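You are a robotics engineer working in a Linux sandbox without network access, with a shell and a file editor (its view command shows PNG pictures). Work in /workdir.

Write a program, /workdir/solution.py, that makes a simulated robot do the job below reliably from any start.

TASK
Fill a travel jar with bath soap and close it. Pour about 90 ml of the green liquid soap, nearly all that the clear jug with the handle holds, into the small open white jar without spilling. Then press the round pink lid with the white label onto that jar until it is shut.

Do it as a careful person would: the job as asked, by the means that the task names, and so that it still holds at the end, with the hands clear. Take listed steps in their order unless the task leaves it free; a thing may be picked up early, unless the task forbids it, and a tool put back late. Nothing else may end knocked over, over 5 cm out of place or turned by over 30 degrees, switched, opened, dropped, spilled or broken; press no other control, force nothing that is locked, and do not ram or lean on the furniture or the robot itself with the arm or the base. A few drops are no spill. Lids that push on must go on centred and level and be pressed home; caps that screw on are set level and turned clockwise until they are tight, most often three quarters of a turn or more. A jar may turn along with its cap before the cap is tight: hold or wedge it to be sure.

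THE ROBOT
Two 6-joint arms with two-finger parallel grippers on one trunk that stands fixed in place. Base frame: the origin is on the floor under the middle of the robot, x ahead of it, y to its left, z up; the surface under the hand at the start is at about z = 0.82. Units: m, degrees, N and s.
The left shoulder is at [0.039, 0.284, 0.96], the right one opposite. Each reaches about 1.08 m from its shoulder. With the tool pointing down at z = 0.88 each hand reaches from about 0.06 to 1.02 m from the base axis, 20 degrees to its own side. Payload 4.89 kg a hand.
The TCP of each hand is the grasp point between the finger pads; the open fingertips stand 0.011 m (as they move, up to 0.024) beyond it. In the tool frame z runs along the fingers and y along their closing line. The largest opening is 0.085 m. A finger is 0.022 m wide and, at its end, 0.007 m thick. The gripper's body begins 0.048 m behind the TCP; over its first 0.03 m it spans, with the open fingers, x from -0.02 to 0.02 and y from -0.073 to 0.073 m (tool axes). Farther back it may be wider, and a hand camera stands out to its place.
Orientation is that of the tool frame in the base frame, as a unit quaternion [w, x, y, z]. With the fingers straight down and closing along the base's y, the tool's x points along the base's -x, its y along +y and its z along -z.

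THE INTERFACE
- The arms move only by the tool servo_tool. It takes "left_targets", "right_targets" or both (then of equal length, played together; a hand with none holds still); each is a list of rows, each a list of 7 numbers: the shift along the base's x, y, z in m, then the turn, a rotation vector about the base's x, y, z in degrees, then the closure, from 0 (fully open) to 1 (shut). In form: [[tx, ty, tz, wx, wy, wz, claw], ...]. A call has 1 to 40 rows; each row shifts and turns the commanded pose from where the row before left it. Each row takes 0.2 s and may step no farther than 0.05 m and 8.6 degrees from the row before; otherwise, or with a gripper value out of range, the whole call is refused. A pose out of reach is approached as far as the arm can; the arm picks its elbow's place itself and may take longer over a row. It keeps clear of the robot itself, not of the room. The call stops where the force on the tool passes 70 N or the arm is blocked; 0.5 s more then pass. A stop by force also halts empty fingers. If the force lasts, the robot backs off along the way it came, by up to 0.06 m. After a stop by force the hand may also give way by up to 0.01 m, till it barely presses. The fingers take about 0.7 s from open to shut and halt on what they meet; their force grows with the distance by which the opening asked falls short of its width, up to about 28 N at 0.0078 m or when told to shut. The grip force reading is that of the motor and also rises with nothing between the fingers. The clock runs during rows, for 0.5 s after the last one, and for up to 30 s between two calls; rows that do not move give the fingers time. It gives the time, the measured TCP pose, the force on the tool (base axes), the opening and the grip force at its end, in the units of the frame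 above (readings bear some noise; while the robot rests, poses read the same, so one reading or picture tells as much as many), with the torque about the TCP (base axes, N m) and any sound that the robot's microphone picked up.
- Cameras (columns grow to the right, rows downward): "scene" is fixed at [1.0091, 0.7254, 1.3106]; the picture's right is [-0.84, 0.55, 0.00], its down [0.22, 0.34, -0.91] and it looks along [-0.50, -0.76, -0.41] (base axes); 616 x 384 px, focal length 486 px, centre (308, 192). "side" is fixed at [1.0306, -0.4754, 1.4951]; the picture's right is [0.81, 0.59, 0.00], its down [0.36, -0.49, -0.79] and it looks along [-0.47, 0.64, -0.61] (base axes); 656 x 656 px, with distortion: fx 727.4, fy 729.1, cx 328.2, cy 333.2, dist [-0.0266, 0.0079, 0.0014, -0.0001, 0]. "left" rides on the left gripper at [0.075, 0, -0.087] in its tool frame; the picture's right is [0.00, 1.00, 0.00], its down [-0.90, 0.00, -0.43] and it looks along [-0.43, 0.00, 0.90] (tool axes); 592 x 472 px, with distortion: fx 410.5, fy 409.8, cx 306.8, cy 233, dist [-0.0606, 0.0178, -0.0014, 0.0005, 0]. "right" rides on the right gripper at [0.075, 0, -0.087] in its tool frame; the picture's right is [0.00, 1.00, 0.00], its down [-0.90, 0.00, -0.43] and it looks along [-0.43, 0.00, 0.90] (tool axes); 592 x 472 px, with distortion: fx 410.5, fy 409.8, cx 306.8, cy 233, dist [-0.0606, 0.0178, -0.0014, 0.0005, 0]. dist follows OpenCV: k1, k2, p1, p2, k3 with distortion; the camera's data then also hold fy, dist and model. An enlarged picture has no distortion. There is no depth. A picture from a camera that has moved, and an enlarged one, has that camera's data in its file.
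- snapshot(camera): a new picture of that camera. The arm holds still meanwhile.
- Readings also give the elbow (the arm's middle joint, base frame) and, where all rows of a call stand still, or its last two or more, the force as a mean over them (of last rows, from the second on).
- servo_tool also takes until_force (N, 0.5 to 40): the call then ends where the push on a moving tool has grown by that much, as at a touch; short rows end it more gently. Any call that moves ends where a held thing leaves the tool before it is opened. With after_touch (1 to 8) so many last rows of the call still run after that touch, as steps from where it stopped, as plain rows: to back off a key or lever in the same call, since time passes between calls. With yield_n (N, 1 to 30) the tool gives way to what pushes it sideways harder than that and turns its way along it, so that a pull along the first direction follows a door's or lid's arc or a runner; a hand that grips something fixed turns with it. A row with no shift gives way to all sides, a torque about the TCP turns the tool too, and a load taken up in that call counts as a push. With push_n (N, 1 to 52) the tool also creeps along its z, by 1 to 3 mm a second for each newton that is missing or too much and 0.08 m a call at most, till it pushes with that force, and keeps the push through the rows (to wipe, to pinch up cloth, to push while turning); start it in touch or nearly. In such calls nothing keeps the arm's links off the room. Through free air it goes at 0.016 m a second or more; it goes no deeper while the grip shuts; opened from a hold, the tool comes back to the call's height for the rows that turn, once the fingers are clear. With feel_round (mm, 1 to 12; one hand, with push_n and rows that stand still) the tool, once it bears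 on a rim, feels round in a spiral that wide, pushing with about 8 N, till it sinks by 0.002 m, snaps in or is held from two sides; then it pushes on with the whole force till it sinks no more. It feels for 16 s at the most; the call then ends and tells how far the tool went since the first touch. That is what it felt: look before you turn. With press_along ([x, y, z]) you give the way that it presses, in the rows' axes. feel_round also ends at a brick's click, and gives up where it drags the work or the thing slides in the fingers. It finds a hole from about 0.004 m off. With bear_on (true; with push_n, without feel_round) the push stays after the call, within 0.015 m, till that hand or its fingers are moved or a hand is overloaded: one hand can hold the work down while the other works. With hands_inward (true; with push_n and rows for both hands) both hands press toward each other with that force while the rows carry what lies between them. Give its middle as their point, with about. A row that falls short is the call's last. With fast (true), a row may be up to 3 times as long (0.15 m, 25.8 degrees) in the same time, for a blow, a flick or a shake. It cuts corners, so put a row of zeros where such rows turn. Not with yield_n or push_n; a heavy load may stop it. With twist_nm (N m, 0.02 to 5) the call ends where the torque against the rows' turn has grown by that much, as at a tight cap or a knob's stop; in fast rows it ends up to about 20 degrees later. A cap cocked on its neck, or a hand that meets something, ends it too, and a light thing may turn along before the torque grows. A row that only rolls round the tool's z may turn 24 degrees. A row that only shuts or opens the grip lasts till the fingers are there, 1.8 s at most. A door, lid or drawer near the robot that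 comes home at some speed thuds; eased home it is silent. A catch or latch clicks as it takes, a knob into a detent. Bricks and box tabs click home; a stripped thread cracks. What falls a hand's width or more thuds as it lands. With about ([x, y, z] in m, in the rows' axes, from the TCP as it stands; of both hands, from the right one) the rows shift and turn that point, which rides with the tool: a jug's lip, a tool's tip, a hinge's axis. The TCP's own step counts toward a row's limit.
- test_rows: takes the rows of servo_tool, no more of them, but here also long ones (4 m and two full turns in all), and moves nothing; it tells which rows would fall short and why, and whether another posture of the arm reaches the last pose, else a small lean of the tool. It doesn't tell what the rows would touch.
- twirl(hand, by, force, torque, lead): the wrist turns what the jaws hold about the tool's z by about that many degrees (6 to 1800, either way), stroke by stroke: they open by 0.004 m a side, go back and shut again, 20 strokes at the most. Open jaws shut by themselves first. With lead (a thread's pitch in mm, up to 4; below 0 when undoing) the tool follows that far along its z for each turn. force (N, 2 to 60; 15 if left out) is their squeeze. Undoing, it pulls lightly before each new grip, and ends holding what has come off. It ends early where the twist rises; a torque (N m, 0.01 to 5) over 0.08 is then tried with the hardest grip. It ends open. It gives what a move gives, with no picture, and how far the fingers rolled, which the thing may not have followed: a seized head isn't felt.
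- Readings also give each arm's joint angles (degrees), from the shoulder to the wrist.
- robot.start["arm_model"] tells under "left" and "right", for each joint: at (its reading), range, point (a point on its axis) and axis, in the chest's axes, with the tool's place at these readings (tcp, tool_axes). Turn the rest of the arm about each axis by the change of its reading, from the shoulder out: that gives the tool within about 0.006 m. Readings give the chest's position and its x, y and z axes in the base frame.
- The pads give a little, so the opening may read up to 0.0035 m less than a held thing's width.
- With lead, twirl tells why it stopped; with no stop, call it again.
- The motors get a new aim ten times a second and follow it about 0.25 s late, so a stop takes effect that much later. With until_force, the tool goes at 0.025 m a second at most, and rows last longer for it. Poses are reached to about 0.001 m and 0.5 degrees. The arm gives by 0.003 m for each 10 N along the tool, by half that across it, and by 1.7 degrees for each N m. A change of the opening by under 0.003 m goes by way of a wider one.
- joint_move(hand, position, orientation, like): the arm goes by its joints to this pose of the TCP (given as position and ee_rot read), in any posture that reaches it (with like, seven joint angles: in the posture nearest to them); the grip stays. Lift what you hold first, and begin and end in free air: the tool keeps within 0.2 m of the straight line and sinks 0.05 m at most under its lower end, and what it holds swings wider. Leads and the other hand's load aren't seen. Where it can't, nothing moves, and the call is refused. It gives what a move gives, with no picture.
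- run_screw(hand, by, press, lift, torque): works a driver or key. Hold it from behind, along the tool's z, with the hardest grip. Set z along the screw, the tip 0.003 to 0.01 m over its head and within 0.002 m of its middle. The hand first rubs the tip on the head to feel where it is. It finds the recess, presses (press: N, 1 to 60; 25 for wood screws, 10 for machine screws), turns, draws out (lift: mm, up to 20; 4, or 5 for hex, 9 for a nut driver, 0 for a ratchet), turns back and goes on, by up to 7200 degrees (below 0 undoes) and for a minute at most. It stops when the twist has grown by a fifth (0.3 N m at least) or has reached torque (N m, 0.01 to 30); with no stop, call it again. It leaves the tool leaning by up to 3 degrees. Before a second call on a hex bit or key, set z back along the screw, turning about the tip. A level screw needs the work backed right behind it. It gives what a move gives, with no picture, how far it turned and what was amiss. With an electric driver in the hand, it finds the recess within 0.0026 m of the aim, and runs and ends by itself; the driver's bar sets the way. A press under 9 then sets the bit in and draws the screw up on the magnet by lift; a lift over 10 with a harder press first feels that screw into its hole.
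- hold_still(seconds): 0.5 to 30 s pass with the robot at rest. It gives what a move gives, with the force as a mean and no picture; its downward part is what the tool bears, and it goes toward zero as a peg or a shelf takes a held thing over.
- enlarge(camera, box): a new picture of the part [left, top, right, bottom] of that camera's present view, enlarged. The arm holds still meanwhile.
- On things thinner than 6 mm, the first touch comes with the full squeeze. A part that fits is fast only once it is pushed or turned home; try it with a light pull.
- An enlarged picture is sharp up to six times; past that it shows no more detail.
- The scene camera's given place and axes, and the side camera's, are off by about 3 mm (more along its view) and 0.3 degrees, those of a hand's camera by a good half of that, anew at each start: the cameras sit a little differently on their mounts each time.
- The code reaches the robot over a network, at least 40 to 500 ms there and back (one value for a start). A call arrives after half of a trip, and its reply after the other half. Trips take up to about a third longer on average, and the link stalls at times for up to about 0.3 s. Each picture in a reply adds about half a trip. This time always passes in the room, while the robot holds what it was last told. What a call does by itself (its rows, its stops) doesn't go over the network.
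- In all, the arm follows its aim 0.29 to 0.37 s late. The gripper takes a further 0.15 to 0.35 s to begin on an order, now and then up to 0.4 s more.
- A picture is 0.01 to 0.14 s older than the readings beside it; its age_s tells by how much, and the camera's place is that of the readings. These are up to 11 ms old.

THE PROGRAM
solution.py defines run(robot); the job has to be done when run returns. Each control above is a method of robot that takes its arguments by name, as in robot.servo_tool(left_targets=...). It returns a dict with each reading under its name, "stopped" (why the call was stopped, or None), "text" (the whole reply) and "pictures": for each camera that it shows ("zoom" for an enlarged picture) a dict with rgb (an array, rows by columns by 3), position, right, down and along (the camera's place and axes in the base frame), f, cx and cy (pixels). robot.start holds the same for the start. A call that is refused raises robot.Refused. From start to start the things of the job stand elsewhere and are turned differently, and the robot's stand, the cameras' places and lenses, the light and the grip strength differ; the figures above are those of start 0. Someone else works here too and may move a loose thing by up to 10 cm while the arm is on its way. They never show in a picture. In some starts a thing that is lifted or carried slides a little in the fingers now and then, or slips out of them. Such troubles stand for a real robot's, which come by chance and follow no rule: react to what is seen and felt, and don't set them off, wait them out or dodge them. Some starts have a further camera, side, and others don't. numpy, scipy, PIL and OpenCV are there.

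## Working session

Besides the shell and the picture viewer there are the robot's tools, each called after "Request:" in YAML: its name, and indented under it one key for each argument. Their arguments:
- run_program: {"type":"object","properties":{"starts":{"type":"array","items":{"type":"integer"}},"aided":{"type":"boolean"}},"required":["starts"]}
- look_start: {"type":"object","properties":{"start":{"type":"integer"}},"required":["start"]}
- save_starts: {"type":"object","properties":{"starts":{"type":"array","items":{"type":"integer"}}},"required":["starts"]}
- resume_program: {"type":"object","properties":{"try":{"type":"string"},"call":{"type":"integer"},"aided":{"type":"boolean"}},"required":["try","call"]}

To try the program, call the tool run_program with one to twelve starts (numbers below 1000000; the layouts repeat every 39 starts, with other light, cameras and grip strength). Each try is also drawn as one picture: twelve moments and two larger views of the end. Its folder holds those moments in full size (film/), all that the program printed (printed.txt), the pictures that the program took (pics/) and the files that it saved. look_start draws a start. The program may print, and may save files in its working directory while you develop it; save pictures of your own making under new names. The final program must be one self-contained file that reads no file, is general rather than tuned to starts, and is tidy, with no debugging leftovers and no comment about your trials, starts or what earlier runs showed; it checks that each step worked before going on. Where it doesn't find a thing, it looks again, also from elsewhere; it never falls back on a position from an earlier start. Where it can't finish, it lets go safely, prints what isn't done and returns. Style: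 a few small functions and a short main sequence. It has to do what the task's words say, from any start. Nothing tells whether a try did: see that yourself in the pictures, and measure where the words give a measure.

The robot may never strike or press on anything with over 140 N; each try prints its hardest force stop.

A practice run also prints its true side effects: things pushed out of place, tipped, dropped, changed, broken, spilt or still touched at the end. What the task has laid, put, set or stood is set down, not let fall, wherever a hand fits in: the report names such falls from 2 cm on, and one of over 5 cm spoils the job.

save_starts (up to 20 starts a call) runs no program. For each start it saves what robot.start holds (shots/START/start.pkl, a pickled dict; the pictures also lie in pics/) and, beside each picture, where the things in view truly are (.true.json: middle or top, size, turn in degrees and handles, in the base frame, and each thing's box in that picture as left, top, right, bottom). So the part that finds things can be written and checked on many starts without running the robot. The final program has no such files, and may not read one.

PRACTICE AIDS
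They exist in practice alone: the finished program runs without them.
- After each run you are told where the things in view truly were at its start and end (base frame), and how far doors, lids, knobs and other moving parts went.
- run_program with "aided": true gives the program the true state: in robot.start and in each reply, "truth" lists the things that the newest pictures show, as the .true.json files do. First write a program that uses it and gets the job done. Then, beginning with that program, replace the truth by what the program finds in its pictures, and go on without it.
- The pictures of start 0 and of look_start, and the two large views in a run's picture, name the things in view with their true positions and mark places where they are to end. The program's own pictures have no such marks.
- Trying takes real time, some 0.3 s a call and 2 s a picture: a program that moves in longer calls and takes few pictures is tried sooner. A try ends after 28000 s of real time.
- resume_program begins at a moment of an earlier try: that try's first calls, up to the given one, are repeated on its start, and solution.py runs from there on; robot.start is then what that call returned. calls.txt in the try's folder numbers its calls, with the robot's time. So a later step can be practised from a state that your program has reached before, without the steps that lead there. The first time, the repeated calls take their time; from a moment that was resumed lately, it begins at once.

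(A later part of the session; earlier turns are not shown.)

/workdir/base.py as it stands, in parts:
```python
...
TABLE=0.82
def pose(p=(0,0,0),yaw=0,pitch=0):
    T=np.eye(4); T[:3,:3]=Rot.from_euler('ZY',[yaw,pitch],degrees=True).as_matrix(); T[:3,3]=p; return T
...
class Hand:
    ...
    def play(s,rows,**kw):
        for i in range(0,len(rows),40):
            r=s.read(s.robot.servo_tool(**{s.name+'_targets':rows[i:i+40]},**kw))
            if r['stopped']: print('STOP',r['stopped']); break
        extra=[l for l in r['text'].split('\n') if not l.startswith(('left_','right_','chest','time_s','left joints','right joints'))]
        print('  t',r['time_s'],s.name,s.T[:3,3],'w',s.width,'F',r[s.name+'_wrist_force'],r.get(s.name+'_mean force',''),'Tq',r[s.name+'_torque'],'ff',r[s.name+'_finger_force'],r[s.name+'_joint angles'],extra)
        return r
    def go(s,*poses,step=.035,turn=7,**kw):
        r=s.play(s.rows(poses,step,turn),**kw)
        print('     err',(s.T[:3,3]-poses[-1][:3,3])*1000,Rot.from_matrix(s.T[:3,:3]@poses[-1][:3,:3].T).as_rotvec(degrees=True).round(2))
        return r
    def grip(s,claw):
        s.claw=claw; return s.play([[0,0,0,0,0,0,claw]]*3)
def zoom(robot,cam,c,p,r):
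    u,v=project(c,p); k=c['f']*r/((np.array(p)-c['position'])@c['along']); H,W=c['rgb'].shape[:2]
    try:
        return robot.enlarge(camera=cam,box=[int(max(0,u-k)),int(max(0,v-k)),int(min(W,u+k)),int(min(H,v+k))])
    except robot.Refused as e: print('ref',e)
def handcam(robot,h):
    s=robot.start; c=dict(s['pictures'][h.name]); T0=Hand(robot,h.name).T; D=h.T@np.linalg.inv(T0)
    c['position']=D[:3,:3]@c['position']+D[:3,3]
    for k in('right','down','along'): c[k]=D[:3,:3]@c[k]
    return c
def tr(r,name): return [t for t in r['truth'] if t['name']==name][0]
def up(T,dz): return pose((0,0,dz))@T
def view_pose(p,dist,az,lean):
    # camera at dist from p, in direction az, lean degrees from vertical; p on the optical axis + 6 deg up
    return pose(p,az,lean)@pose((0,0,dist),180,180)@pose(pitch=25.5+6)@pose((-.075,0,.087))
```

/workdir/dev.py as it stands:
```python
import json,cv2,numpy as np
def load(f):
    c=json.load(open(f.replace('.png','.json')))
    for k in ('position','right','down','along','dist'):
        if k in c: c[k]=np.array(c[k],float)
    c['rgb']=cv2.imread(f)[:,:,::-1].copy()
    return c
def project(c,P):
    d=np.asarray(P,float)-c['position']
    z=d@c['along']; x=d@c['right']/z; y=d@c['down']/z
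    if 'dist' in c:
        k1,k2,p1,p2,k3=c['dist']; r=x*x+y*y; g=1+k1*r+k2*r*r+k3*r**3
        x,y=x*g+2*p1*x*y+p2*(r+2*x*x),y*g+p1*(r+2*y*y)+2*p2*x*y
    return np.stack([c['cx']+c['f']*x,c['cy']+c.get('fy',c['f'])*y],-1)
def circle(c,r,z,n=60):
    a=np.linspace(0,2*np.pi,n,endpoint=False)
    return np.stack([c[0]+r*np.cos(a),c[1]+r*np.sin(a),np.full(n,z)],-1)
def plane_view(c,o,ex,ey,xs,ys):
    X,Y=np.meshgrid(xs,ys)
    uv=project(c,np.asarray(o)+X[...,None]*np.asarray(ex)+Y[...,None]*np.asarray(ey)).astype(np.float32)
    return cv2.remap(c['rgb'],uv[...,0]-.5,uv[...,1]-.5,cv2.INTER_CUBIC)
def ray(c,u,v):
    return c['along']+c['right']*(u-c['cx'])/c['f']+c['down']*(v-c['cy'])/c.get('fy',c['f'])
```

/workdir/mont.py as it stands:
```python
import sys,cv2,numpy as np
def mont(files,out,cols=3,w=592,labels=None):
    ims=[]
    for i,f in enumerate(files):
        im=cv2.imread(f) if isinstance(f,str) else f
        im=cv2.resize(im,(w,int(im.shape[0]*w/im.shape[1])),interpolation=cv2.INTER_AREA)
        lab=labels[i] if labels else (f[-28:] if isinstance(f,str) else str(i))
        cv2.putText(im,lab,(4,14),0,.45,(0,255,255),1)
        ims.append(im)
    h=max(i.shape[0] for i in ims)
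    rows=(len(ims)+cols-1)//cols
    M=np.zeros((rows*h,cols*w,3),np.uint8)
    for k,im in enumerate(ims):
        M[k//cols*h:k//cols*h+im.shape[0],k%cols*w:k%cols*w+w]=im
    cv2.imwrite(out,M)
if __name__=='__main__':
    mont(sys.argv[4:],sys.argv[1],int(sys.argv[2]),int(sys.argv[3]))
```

```bash
cd /workdir; cut -c1-190 runs/004_start9/printed.txt; ls runs/004_start9/pics/*.png | wc -l;  python mont.py pics/m1.png 6 320 runs/004_start9/pics/*zoom.png; python mont.py pics/m2.png 4 480 runs/004_start9/pics/*left.png
```

```text
  t 3.9 right [ 0.6064 -0.0657  1.1066] w 0.0849 F [0.2, -0.1, -0.4]  Tq [-0.03, 0.0, -0.01] ff 0.0 [17.9, 18.2, 0.0, 74.7, 94.1, 81.7, -81.8] []
     err [-0.3664 -0.544  -0.18  ] [-0.11 -0.01 -0.15]
  t 6.2 left [0.6693 0.2547 1.0863] w 0.085 F [0.1, -0.2, -0.2]  Tq [0.02, 0.01, -0.01] ff 0.1 [2.5, 39.0, 0.0, 43.0, 50.8, 88.9, 2.0] []
     err [-0.0057  1.0557 -0.3329] [ 0.08 -0.29 -0.14]
[{'name': 'water jug', 'centre': [0.632, 0.251, 0.883], 'size': [0.104, 0.142, 0.125], 'yaw': 98.0, 'tilt': 0, 'foot_top_z': [0.82, 0.945]}, {'name': 'face cream jar', 'centre': [0.575, 0.11
  t 9.3 left [0.5346 0.2367 0.9707] w 0.0475 F [0.5, -0.3, -0.2]  Tq [0.03, -0.01, 0.03] ff 0.1 [10.1, -0.4, 0.0, 130.3, 158.2, 98.8, 16.0] []
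     err [ 0.6365 -0.5219  0.0782] [-0.19  0.35  0.15]
[{'name': 'water jug', 'centre': [0.632, 0.251, 0.883], 'size': [0.104, 0.142, 0.125], 'yaw': 98.0, 'tilt': 0, 'foot_top_z': [0.82, 0.945]}, {'name': 'face cream jar', 'centre': [0.575, 0.11
  t 13.4 left [0.5686 0.2424 0.9099] w 0.0475 F [-0.4, 0.3, -0.4]  Tq [0.01, -0.01, -0.03] ff 0.0 [8.6, 11.0, 0.0, 130.4, 170.4, 98.2, 14.6] []
     err [-0.0228  0.3071 -0.1   ] [-0.05 -0.11  0.18]
[{'name': 'water jug', 'centre': [0.632, 0.251, 0.883], 'size': [0.104, 0.142, 0.125], 'yaw': 98.0, 'tilt': 0, 'foot_top_z': [0.82, 0.945]}, {'name': 'face cream jar', 'centre': [0.575, 0.11
[-0.04, 0.04, -0.11]
  t 21.9 left [0.5685 0.2425 0.9098] w 0.01 F [-0.1, -0.1, 0.9] [0.13, -0.19, -0.1] Tq [0.01, 0.02, -0.02] ff 27.0 [8.6, 11.0, 0.0, 130.4, 170.5, 98.1, 14.5] []
  t 24.8 left [0.569  0.2424 1.0095] w 0.01 F [-0.8, -0.4, -1.4]  Tq [-0.02, 0.13, -0.02] ff 26.8 [8.7, -0.2, 0.0, 123.4, 152.1, 98.4, 14.5] []
     err [ 0.5 -0.1 -0.3] [0.21 0.16 0.05]
[-0.14, 0.03, -1.93]
[{'name': 'water jug', 'centre': [0.633, 0.251, 0.982], 'size': [0.104, 0.142, 0.125], 'yaw': 98.0, 'tilt': 0, 'foot_top_z': [0.919, 1.045]}, {'name': 'face cream jar', 'centre': [0.575, 0.1
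  t 38.1 left [0.4846 0.0981 1.0235] w 0.01 F [0.3, 0.4, -1.2]  Tq [0.04, -0.02, 0.01] ff 27.2 [15.4, 22.4, 0.0, 79.5, 67.1, 74.6, 20.6] []
     err [-0.7595 -1.094  -0.508 ] [-0.12 -0.41  0.12]
  t 40.8 left [0.4909 0.0998 1.0219] w 0.01 F [0.1, 0.2, -2.7]  Tq [0.02, -0.01, 0.03] ff 27.0 [14.7, 25.1, 0.0, 76.4, 63.0, 74.0, 19.2] []
     err [-0.3472 -0.4321 -0.1223] [0.09 0.28 0.13]
71 [-0.02, 0.05, -1.83] [-0.01, -0.01, 0.03]
[{'name': 'water jug', 'centre': [0.485, 0.099, 0.952], 'size': [0.104, 0.142, 0.125], 'yaw': 100.0, 'tilt': 72, 'foot_top_z': [0.865, 1.039]}, {'name': 'face cream jar', 'centre': [0.575, 0
  t 49.6 left [0.497  0.1015 1.0193] w 0.01 F [-0.5, -0.9, -1.8]  Tq [0.04, -0.04, 0.04] ff 26.7 [14.1, 27.2, 0.0, 74.3, 60.4, 73.5, 17.5] []
     err [-0.3428  0.1931 -0.3664] [-0.3  -0.32 -0.1 ]
74 [0.06, 0.02, -1.79] [-0.01, -0.02, 0.02]
[{'name': 'water jug', 'centre': [0.488, 0.1, 0.95], 'size': [0.104, 0.142, 0.125], 'yaw': 100.0, 'tilt': 74, 'foot_top_z': [0.864, 1.035]}, {'name': 'face cream jar', 'centre': [0.575, 0.11
  t 59.6 left [0.5032 0.1019 1.0167] w 0.01 F [-0.2, 0.1, -2.4]  Tq [0.0, -0.02, 0.03] ff 27.3 [13.7, 30.0, 0.0, 71.2, 56.6, 73.1, 16.5] []
     err [-0.4297 -0.5155 -0.247 ] [ 0.1  -0.04 -0.28]
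77 [0.01, 0.0, -1.65] [0.02, -0.04, 0.02]
[{'name': 'water jug', 'centre': [0.49, 0.1, 0.948], 'size': [0.104, 0.142, 0.125], 'yaw': 100.0, 'tilt': 78, 'foot_top_z': [0.865, 1.031]}, {'name': 'face cream jar', 'centre': [0.575, 0.11
  t 68.7 left [0.5107 0.1029 1.0136] w 0.01 F [2.0, 0.0, -1.4]  Tq [0.01, 0.0, -0.02] ff 26.6 [13.0, 32.6, 0.0, 68.4, 53.3, 72.3, 15.5] []
     err [ 0.6094 -0.6547 -0.2714] [0.06 0.25 0.22]
80 [-0.14, -0.01, -1.28] [0.02, -0.03, 0.0]
[{'name': 'water jug', 'centre': [0.495, 0.1, 0.946], 'size': [0.104, 0.142, 0.125], 'yaw': 100.0, 'tilt': 81, 'foot_top_z': [0.865, 1.026]}, {'name': 'face cream jar', 'centre': [0.575, 0.1
  t 77.1 left [0.5146 0.1052 1.015 ] w 0.01 F [-0.8, 0.3, -1.8]  Tq [-0.03, -0.01, 0.02] ff 26.6 [12.6, 34.0, 0.0, 66.6, 50.9, 72.2, 14.5] []
     err [ 0.1142  0.8703 -0.8151] [-0.09 -0.11  0.26]
82 [0.02, -0.02, -1.21] [0.02, -0.01, 0.01]
[{'name': 'water jug', 'centre': [0.496, 0.102, 0.948], 'size': [0.104, 0.142, 0.125], 'yaw': 100.0, 'tilt': 82, 'foot_top_z': [0.869, 1.026]}, {'name': 'face cream jar', 'centre': [0.575, 0
  t 85.7 left [0.5184 0.1049 1.0178] w 0.01 F [0.3, 0.3, -0.6]  Tq [0.02, -0.03, 0.07] ff 26.9 [12.5, 35.7, 0.0, 64.1, 48.1, 72.1, 13.6] []
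     err [-0.5451 -0.216   0.198 ] [-0.02 -0.15 -0.2 ]
84 [0.0, -0.07, -1.26] [0.01, -0.05, 0.02]
[{'name': 'water jug', 'centre': [0.498, 0.101, 0.951], 'size': [0.104, 0.142, 0.125], 'yaw': 100.0, 'tilt': 84, 'foot_top_z': [0.874, 1.028]}, {'name': 'face cream jar', 'centre': [0.575, 0
  t 95.1 left [0.5234 0.1069 1.0193] w 0.01 F [0.0, -0.7, -1.8]  Tq [0.01, 0.0, -0.01] ff 26.9 [12.1, 37.6, 0.0, 61.4, 44.9, 72.0, 12.8] []
     err [-0.0632  0.9873  0.0703] [ 0.13  0.18 -0.2 ]
86 [0.04, -0.07, -1.01] [0.03, 0.0, -0.02]
[{'name': 'water jug', 'centre': [0.5, 0.103, 0.953], 'size': [0.104, 0.142, 0.125], 'yaw': 100.0, 'tilt': 87, 'foot_top_z': [0.879, 1.028]}, {'name': 'face cream jar', 'centre': [0.575, 0.1
  t 103.5 left [0.5279 0.106  1.0203] w 0.01 F [0.2, -0.1, -0.6]  Tq [-0.01, -0.03, 0.0] ff 26.5 [11.9, 39.3, 0.0, 59.1, 42.4, 71.4, 12.3] []
     err [-0.1344 -0.7187 -0.3963] [0.18 0.04 0.27]
88 [-0.02, 0.02, -1.12] [-0.01, -0.04, -0.04]
[{'name': 'water jug', 'centre': [0.503, 0.101, 0.955], 'size': [0.104, 0.142, 0.125], 'yaw': 100.0, 'tilt': 89, 'foot_top_z': [0.883, 1.028]}, {'name': 'face cream jar', 'centre': [0.575, 0
  t 113.2 left [0.5382 0.1085 1.0237] w 0.01 F [0.0, -0.3, -0.2]  Tq [0.02, -0.05, -0.02] ff 26.5 [11.3, 42.9, 0.0, 53.8, 36.8, 71.3, 10.4] []
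     err [0.8859 0.145  0.5608] [ 0.03 -0.27  0.04]
92 [0.11, 0.03, -1.05] [-0.03, -0.04, 0.01]
[{'name': 'water jug', 'centre': [0.509, 0.103, 0.96], 'size': [0.104, 0.142, 0.125], 'yaw': 100.0, 'tilt': 92, 'foot_top_z': [0.887, 1.034]}, {'name': 'face cream jar', 'centre': [0.575, 0.
  t 124.9 left [0.5572 0.1123 1.0261] w 0.01 F [0.4, 0.9, -2.0]  Tq [-0.01, -0.01, 0.01] ff 27.0 [10.3, 51.2, 0.0, 42.6, 24.6, 70.8, 6.9] []
     err [0.9367 0.6038 0.0733] [-0.25  0.36  0.1 ]
100 [0.01, -0.01, -0.73] [-0.01, -0.05, 0.04]
[{'name': 'water jug', 'centre': [0.519, 0.105, 0.968], 'size': [0.104, 0.142, 0.125], 'yaw': 100.0, 'tilt': 101, 'foot_top_z': [0.886, 1.05]}, {'name': 'face cream jar', 'centre': [0.575, 0
  t 136.8 left [0.4698 0.0972 1.027 ] w 0.01 F [-0.9, -0.6, -0.2]  Tq [-0.01, -0.01, -0.01] ff 26.7 [17.0, 16.8, 0.0, 85.6, 75.1, 76.9, 23.9] []
     err [-0.9966  0.5739 -0.4558] [0.18 0.15 0.04]
  t 143.9 left [0.5695 0.2414 0.9188] w 0.01 F [-0.4, 0.3, -0.2]  Tq [0.0, 0.06, -0.03] ff 26.6 [8.9, 10.0, 0.0, 129.7, 168.7, 98.5, 14.8] []
     err [ 0.8772 -0.6929 -1.2   ] [ 0.06 -0.1   0.21]
[-0.09, -0.01, -0.78]
STOP stopped in row 8 (left hand): the force on the tool changed by as much as was asked; the commanded pose now lies on the row's line, as far along as the tool got
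  t 152.0 left [0.5684 0.2422 0.9097] w 0.01 F [-0.6, 0.3, 0.4]  Tq [0.0, -0.03, 0.01] ff 26.7 [8.8, 11.2, 0.0, 130.6, 171.3, 98.4, 14.5] ["stopped in row 8 (left hand): the force on the too
     err [-0.2228  0.1071  9.7   ] [ 0.05 -0.58 -0.04]
  t 154.1 left [0.5684 0.2422 0.9097] w 0.0471 F [0.2, 0.6, 0.2] [0.12, 0.14, 0.05] Tq [-0.03, -0.01, 0.01] ff 0.0 [8.6, 11.1, 0.0, 130.7, 171.4, 98.1, 14.0] []
  t 155.4 left [0.5328 0.2364 0.9692] w 0.0471 F [-0.9, -0.2, 0.4]  Tq [0.01, 0.01, 0.01] ff 0.0 [10.4, -0.4, 0.0, 131.0, 159.6, 99.1, 15.9] []
     err [-0.2892 -1.1856 -0.7649] [-0.    0.36  0.36]
[{'name': 'water jug', 'centre': [0.632, 0.251, 0.883], 'size': [0.104, 0.142, 0.125], 'yaw': 98.0, 'tilt': 0, 'foot_top_z': [0.82, 0.945]}, {'name': 'face cream jar', 'centre': [0.575, 0.11
35
```

View /workdir/pics/m1.png

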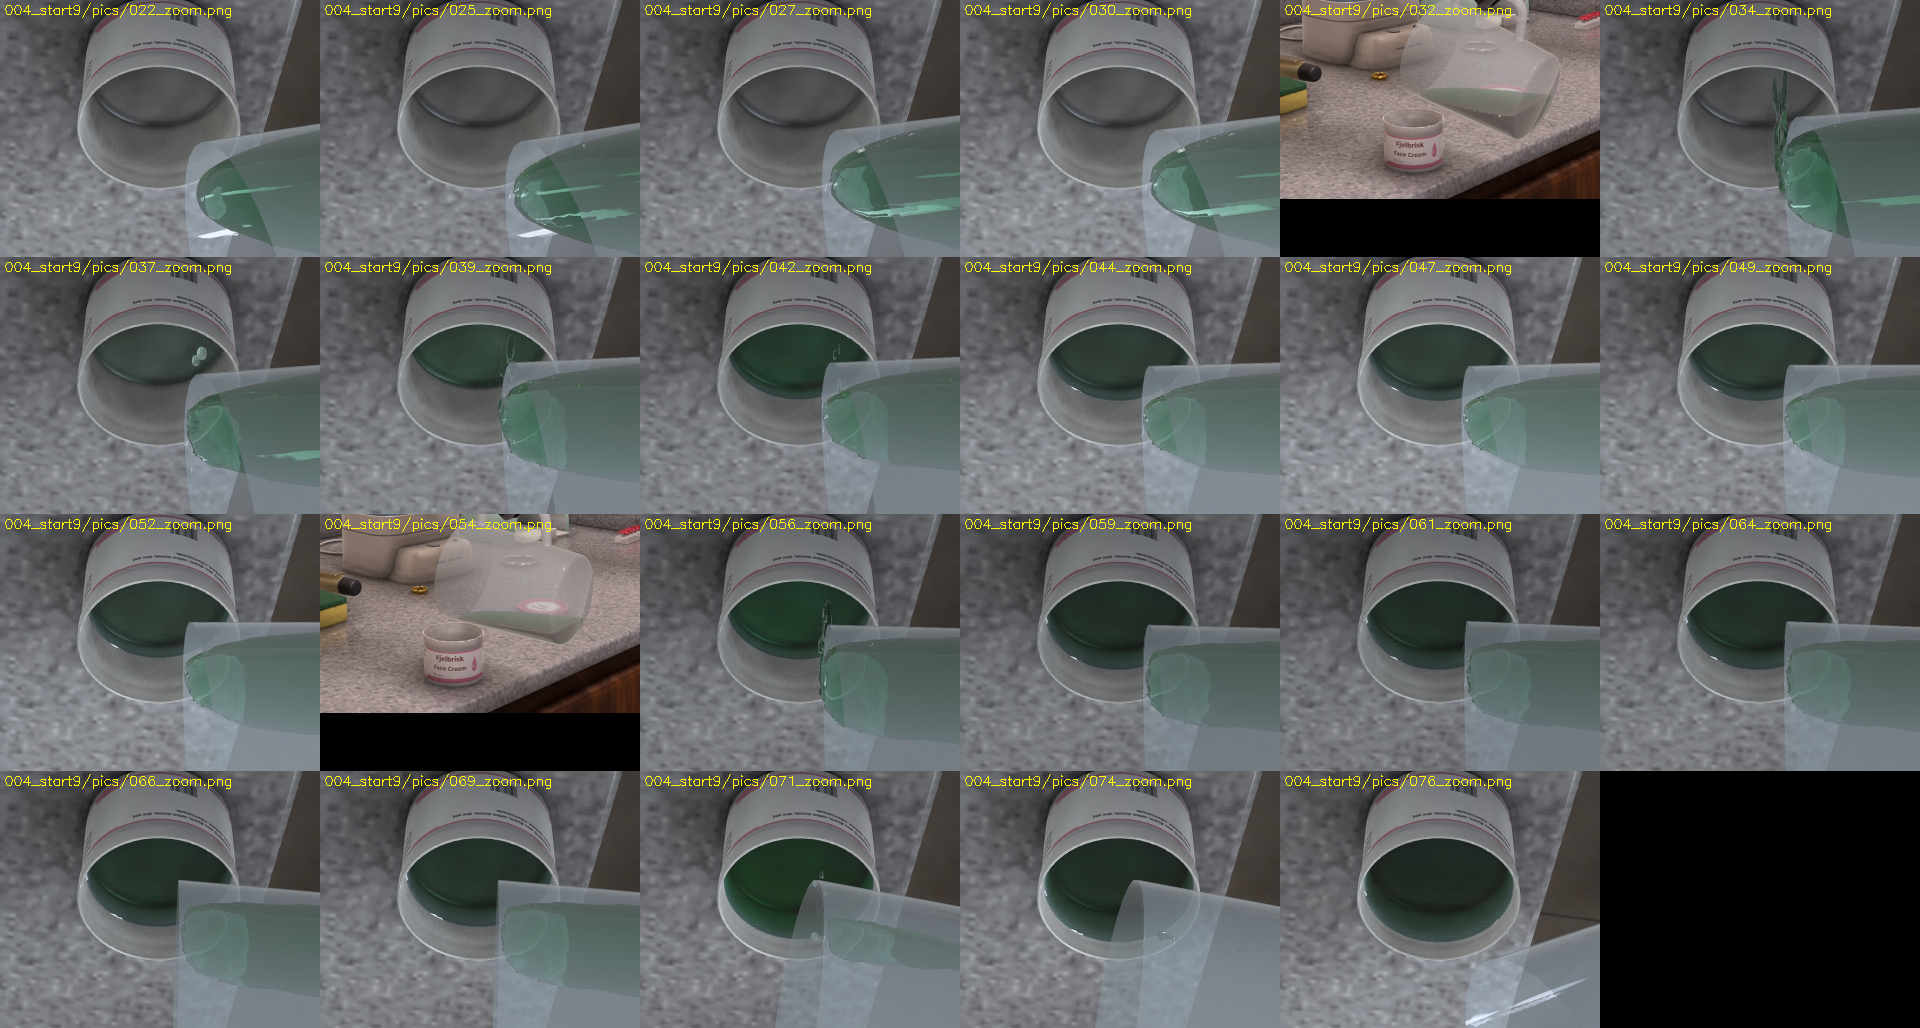

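View /workdir/pics/m2.png

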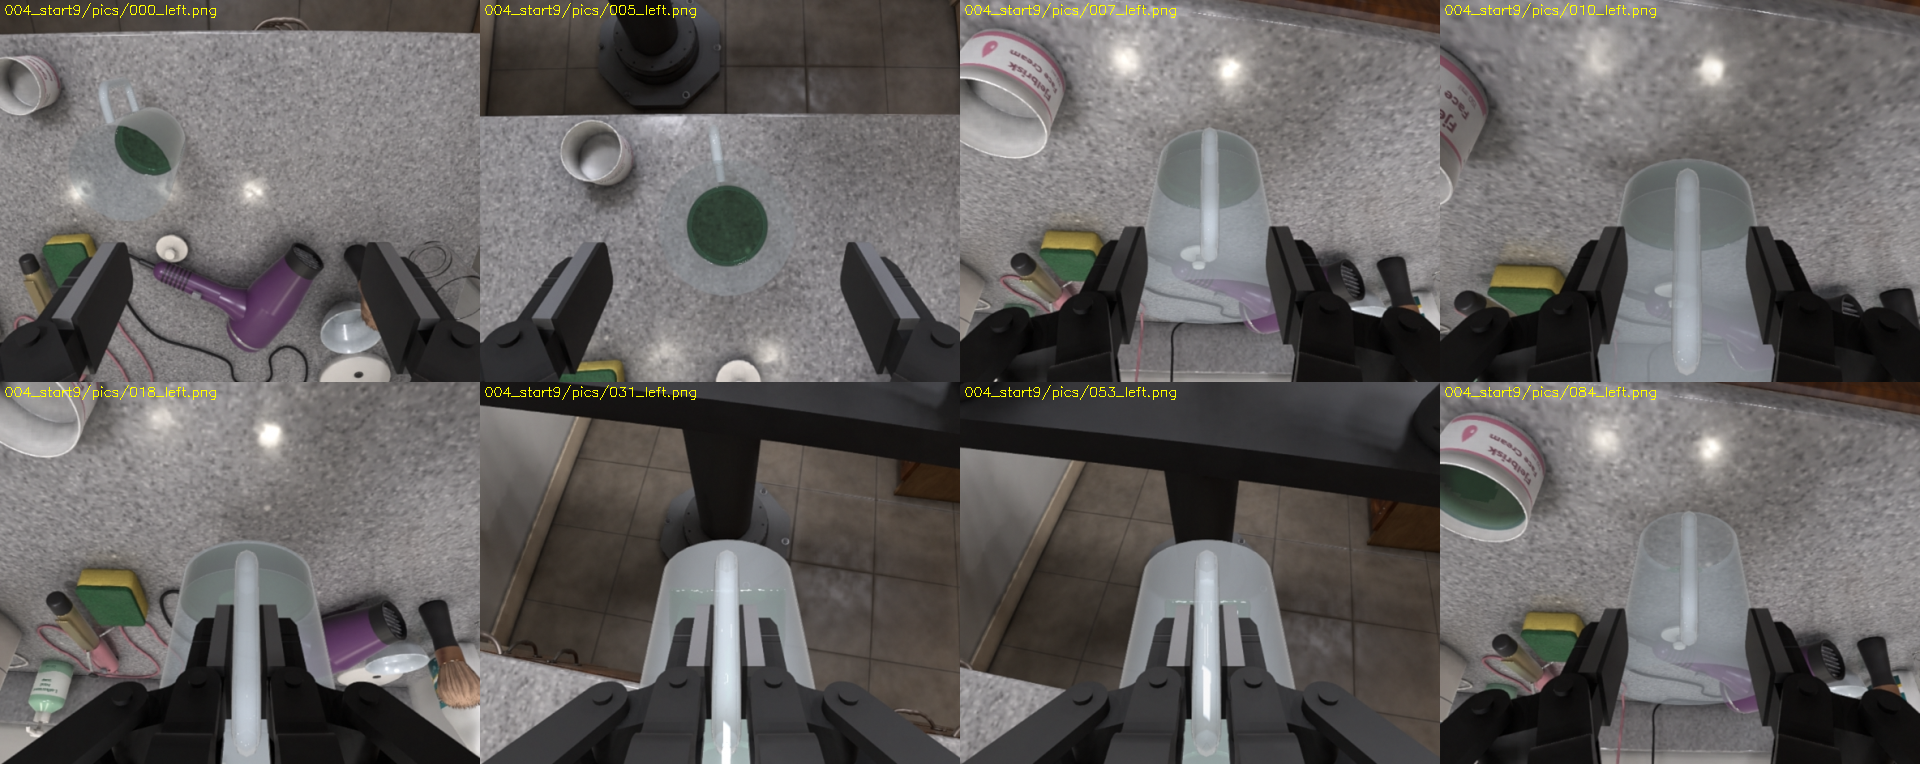

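```bash
cd /workdir; cat > t3.py <<'E'
from dev import *
from scipy.optimize import minimize
from scipy.ndimage import map_coordinates, gaussian_filter
ims=[]
for f in ('076','034','056','022'):
    c=load(f'runs/004_start9/pics/{f}_zoom.png')
    g=gaussian_filter(c['rgb'].astype(float).mean(2),1)
    def samp(P,g=g):
        uv=project(c,P); return map_coordinates(g,[uv[...,1]-.5,uv[...,0]-.5],order=1)
    if f=='076':
        def cost(p): return -np.mean(2*samp(circle(p,p[2],.869,120))-samp(circle(p,p[2]+.001,.869,120))-samp(circle(p,p[2]-.001,.869,120)))
        best=min(((cost((.575+a,.115+b,r)),.575+a,.115+b,r) for a in np.arange(-.004,.004,.0004) for b in np.arange(-.004,.004,.0004) for r in np.arange(.0305,.0325,.0002)))
        print(best); p=best[1:]
    im=cv2.resize(np.clip(c['rgb']*1.5,0,255).astype(np.uint8),None,fx=1.6,fy=1.6)
    for z,r,col in ((.869,p[2],(255,0,0)),(.86,.0305,(255,255,0)),(.855,.0305,(255,255,0)),(.85,.0305,(255,255,0)),(.84,.0305,(0,255,255)),(.822,.0305,(0,0,255))):
        for u,v in project(c,circle(p,r,z))*1.6: cv2.circle(im,(int(u),int(v)),1,col,-1)
    for z in np.arange(.82,.91,.01):
        u,v=project(c,(p[0],p[1],z))*1.6; cv2.circle(im,(int(u),int(v)),2,(255,0,255),-1)
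    ims.append(im)
cv2.imwrite('pics/m1.png',np.vstack([np.hstack(ims[:2]),np.hstack(ims[2:])])[:,:,::-1])
E
python t3.py; cat runs/004_start9/pics/076_zoom.json
```

```text
(np.float64(-100.05591620599532), np.float64(0.5758), np.float64(0.11620000000000001), np.float64(0.03149999999999999))
{"position": [0.6206, -0.1515, 1.182], "right": [-0.9857, -0.1682, -0.0004], "down": [-0.14, 0.8186, 0.557], "along": [-0.0934, 0.5492, -0.8305], "f": 1940.8, "cx": 297.6, "cy": -0.1, "age_s": 0.12}
```

View /workdir/pics/m1.png

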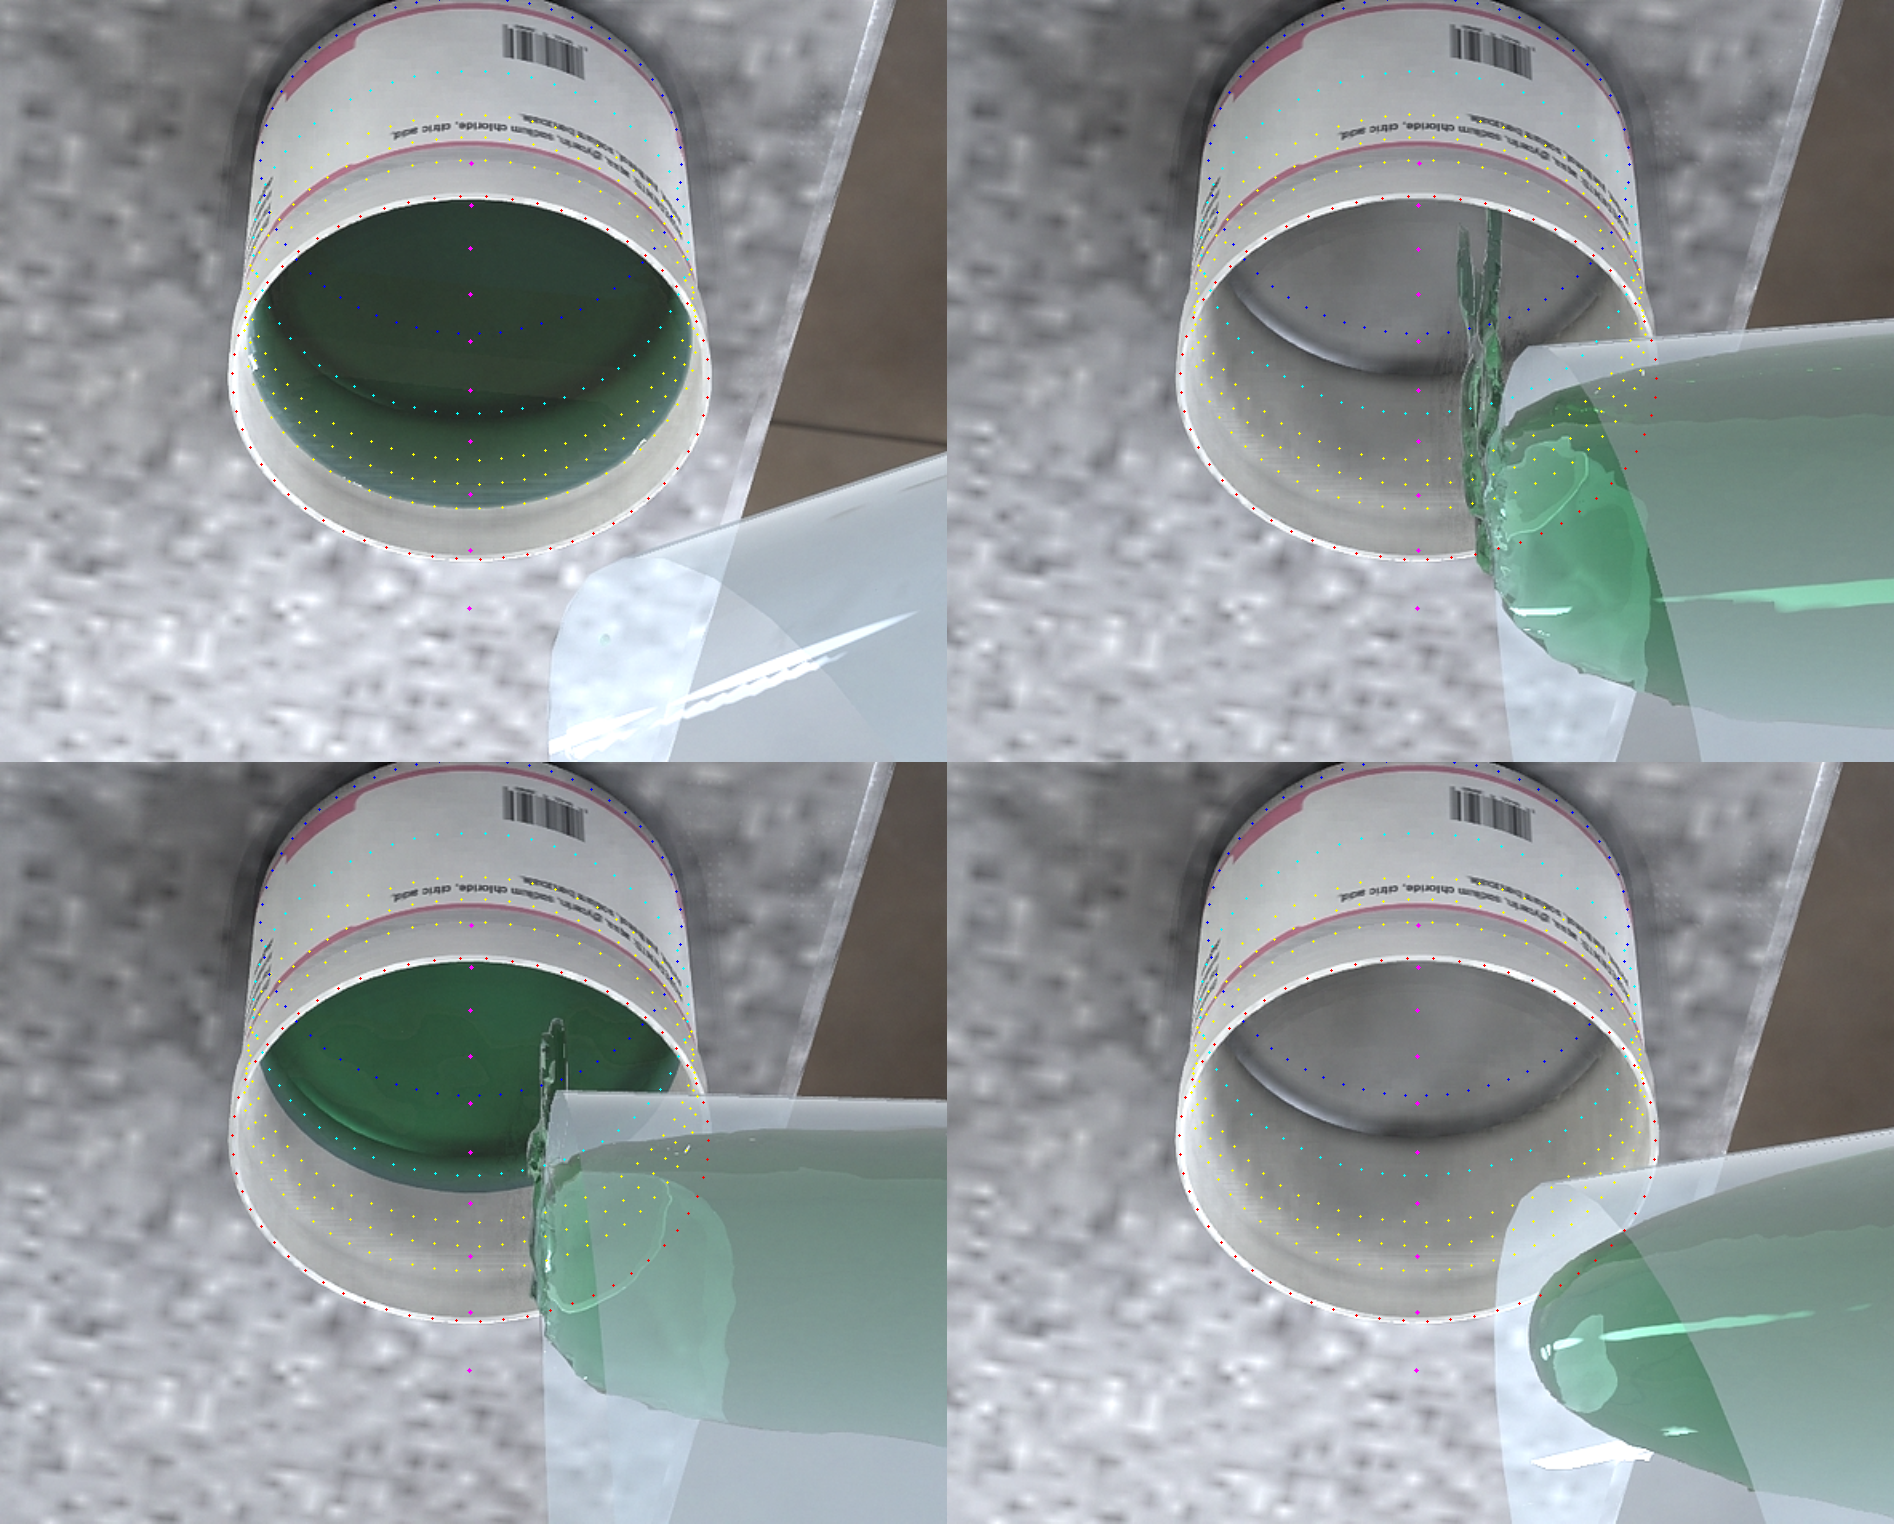

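```bash
cd /workdir; cat > p2.py <<'E'
def run(robot):
    s=robot.start; L=Hand(robot,'left'); R=Hand(robot,'right')
    j=tr(s,'water jug'); hd=j['yaw']+90; jar=tr(s,'face cream jar')['centre'][:2]; lid=tr(s,'lid')['centre'][:2]
    J=pose((*j['centre'][:2],TABLE),hd)@pose((-.019,0,0))
    G=pose((.083,0,.09),180,180-30)
    def weigh(tag,n=3): print('WEIGH',tag,[robot.hold_still(seconds=30)['left_mean force'][2] for k in range(n)])
    for lean in (0,20,40):
        R.go(view_pose((*jar,.86),.38,-80,lean))
        rc=handcam(robot,R); zoom(robot,'right',rc,(*jar,.85),.045)
    L.go(view_pose((*J[:2,3],.84),.36,180,0))
    zoom(robot,'left',handcam(robot,L),(*J[:2,3],.84),.085)
    L.go(view_pose((*J[:2,3],.84),.36,180,45),view_pose((*J[:2,3],.835),.26,170,80))
    zoom(robot,'left',handcam(robot,L),(*J[:2,3],.835),.05)
    L.claw=.45
    L.go(J@G@pose((0,0,-.07)))
    L.go(J@G,step=.01,until_force=6)
    weigh('none')
    L.grip(1)
    L.go(up(L.T,.1),step=.01)
    head=190
    def P(t,z): return pose((*jar,z),head)@pose((.002,0,0),0,-t)@pose((.052,0,-.125))@G
    def zz(t): return .869+.018+.12*np.sin(np.radians(max(0,80-t)))
    L.go(P(30,1.02),P(60,zz(60)),P(68,zz(68)),step=.012,turn=3)
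    weigh('full')
    for t in (77,80,86,90,93,96,104):
        L.go(P(72,zz(72)),turn=2)
        L.go(P(t,zz(t)),step=.003,turn=.4)
        r=robot.hold_still(seconds=5)
        L.go(P(66,zz(66)),turn=2)
        weigh(t,3 if t in(77,86,104) else 1)
        r=zoom(robot,'right',rc,(*jar,.85),.045)
    L.go(P(30,1.02),up(J@G,.1),up(J@G,.01),step=.015,turn=4)
    L.go(up(J@G,-.01),step=.002,until_force=4)
    L.grip(.45)
    L.go(L.T@pose((0,0,-.07)))
    weigh('none')
    L.go(up(L.T,.15),view_pose((*jar,.86),.42,110,55))
    lc=handcam(robot,L)
    R.go(pose((*lid,.95),0,180))
    robot.snapshot(camera='right')
    R.go(pose((*lid,.845),0,180))
    R.go(pose((*lid,.82),0,180),step=.002,until_force=4)
    R.go(up(R.T,.009))
    robot.snapshot(camera='right')
    R.grip(1)
    R.go(up(R.T,.12))
    r=robot.snapshot(camera='right'); print(tr(r,'lid'))
    off=np.array(tr(r,'lid')['centre'])-R.T[:3,3]
    R.go(pose((*(jar-off[:2]),.95),0,180))
    r=robot.snapshot(camera='right')
    R.go(pose((*(jar-off[:2]),.895),0,180))
    r=robot.snapshot(camera='right')
    r=zoom(robot,'left',lc,(*jar,.86),.06); print(tr(r,'lid'))
    R.go(up(R.T,-.025),step=.001,until_force=4)
    r=zoom(robot,'left',lc,(*jar,.86),.06); print(tr(r,'lid'))
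    for f in (10,20,35):
        R.play([[0]*6+[1]]*15,push_n=f)
        r=zoom(robot,'left',lc,(*jar,.86),.06); print(tr(r,'lid'))
    R.grip(0)
    R.go(up(R.T,.05))
    R.grip(1)
    r=zoom(robot,'left',lc,(*jar,.86),.06); print(tr(r,'lid'))
    R.go(up(R.T,-.05),step=.002,until_force=4)
    for f in (20,35,50):
        R.play([[0]*6+[1]]*15,push_n=f)
        r=zoom(robot,'left',lc,(*jar,.86),.06); print(tr(r,'lid'))
    R.go(up(R.T,.1))
    r=zoom(robot,'left',lc,(*jar,.86),.06); print(tr(r,'lid'))
E
cat base.py p2.py > solution.py
```

```text
(no output)
```

Request:
run_program:
  starts: [9]
  aided: true

```text
start 9: the program ran to its end; ended at 939 s after 117 calls; force stops 0; side effects: none; picture: runs/005_start9/film.png
truly, at the start (base frame, m): water jug middle [0.632, 0.251, 0.883], turned 98.0 degrees; face cream jar middle [0.575, 0.115, 0.845], turned -127.0 degrees; lid middle [0.65, -0.13, 0.825], turned 0.0 degrees; powder brush middle [0.84, 0.55, 0.89], turned 0.0 degrees; sink stopper middle [0.82, 0.265, 0.835], turned 0.0 degrees; hair dryer switch middle [0.883, 0.302, 0.865], slid to -0.0 (shut 0.0, open 0.012); hair dryer middle [0.863, 0.362, 0.859], turned 150.0 degrees; gold ring middle [0.84, -0.08, 0.823], turned 0.0 degrees; jewelry cleaner start key middle [0.89, -0.158, 0.87], slid to -0.0 (shut 0.0, open 0.002)
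truly, at the end (base frame, m): water jug middle [0.633, 0.251, 0.883], turned 98.0 degrees; face cream jar middle [0.576, 0.111, 0.845], turned -128.0 degrees; lid middle [0.576, 0.111, 0.868], turned -1.0 degrees; sponge middle [0.85, 0.11, 0.836]; sink stopper middle [0.82, 0.265, 0.835], turned 0.0 degrees; gold ring middle [0.84, -0.08, 0.823], turned 0.0 degrees; hair dryer switch middle [0.883, 0.302, 0.865], slid to -0.0 (shut 0.0, open 0.012); curling iron clamp middle [0.954, 0.05, 0.869], turned to -0.0 degrees (shut 0.0, open 18.0); powder brush middle [0.84, 0.55, 0.89], turned 0.0 degrees; curling iron middle [0.975, 0.05, 0.843], turned -180.0 degrees; hair dryer middle [0.863, 0.362, 0.859], turned 150.0 degrees
truly, parts that move: hair dryer switch slides from 0 (shut) to 12 (open) mm: -0 at the start, -0 to -0 on the way, -0 at the end; jewelry cleaner start key slides from 0 (shut) to 2 (open) mm: -0 at the start, -0 to -0 on the way, -0 at the end; curling iron clamp turns from 0 (shut) to 18 (open) degrees: -0 at the start, -0 to -0 on the way, -0 at the end; jewelry cleaner lid turns from 0 (shut) to 105 (open) degrees: -0 at the start, -0 to -0 on the way, -0 at the end; makeup drawer slides from 0 (shut) to 370 (open) mm: 0 at the start, 0 to 0 on the way, 0 at the end; hair drawer slides from 0 (shut) to 370 (open) mm: 0 at the start, 0 to 0 on the way, 0 at the end
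6, 0.116, 0.868], 'size': [0.072, 0.072, 0.01], 'yaw': 0.0, 'tilt': 0, 'foot_top_z': [0.863, 0.873]}
  t 916.3 right [0.5759 0.1164 0.883 ] w 0.0848 F [-0.1, 0.5, -1.3] [0.13, 0.33, -0.64] Tq [0.02, -0.02, 0.01] ff 0.1 [35.8, 40.0, 0.0, 74.4, 114.8, 90.1, 35.9] []
  t 917.6 right [0.5747 0.1154 0.9148] w 0.0848 F [-0.1, 0.0, -0.9]  Tq [-0.01, 0.01, -0.03] ff 0.0 [35.8, 38.3, 0.0, 72.2, 110.5, 90.2, 35.9] []
     err [ -1.2  -1.  -18.2] [-0.34  0.23 -0.  ]
  t 920.0 right [0.5749 0.1154 0.915 ] w 0.0001 F [-1.2, -0.3, 0.2] [-0.12, -0.05, 0.09] Tq [0.01, 0.01, -0.02] ff 17.5 [35.7, 38.3, 0.0, 72.1, 110.3, 89.8, 35.7] []
{'name': 'lid', 'centre': [0.575, 0.11, 0.868], 'size': [0.072, 0.072, 0.01], 'yaw': -1.0, 'tilt': 0, 'foot_top_z': [0.863, 0.873]}
STOP stopped in row 13 (right hand): the force on the tool changed by as much as was asked; the commanded pose now lies on the row's line, as far along as the tool got
  t 923.8 right [0.5748 0.1151 0.8968] w 0.0001 F [0.0, 0.2, 0.9]  Tq [0.04, 0.04, -0.01] ff 16.8 [35.7, 39.2, 0.0, 73.4, 112.5, 89.8, 35.7] ["stopped in row 13 (right hand): the force on the tool changed by as much as was asked; the commanded pose now lies on the row's line, as far along as the tool got"]
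     err [-0.1 -0.3 31.8] [0. 0. 0.]
  t 927.8 right [0.575  0.1154 0.8964] w 0.0001 F [-3.1, -2.7, 19.5] [-2.93, -2.67, 18.3] Tq [-0.05, 0.1, -0.01] ff 17.1 [35.7, 39.2, 0.0, 73.5, 112.9, 89.8, 35.8] []
{'name': 'lid', 'centre': [0.576, 0.11, 0.868], 'size': [0.072, 0.072, 0.01], 'yaw': -1.0, 'tilt': 0, 'foot_top_z': [0.863, 0.873]}
  t 932.1 right [0.5752 0.1158 0.8962] w 0.0001 F [-3.2, -2.7, 35.3] [-3.63, -3.12, 33.61] Tq [-0.06, 0.14, -0.03] ff 17.8 [35.6, 39.2, 0.0, 73.7, 113.3, 89.8, 35.8] []
{'name': 'lid', 'centre': [0.576, 0.11, 0.868], 'size': [0.072, 0.072, 0.01], 'yaw': -1.0, 'tilt': 0, 'foot_top_z': [0.863, 0.873]}
  t 936.4 right [0.5757 0.1162 0.8961] w 0.0001 F [-6.7, -4.5, 49.0] [-5.99, -5.45, 48.62] Tq [-0.17, 0.23, -0.01] ff 17.5 [35.6, 39.3, 0.0, 73.6, 113.4, 89.8, 35.8] []
{'name': 'lid', 'centre': [0.576, 0.111, 0.868], 'size': [0.072, 0.072, 0.01], 'yaw': -1.0, 'tilt': 0, 'foot_top_z': [0.863, 0.873]}
  t 938.4 right [0.5747 0.1151 0.9702] w 0.0001 F [0.1, -0.6, 0.4]  Tq [0.03, -0.01, 0.01] ff 18.1 [35.7, 35.9, 0.0, 67.6, 103.4, 89.9, 35.8] []
     err [ -1.   -1.1 -25.9] [-0.46  0.57  0.  ]
{'name': 'lid', 'centre': [0.576, 0.111, 0.868], 'size': [0.072, 0.072, 0.01], 'yaw': -1.0, 'tilt': 0, 'foot_top_z': [0.863, 0.873]}
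```

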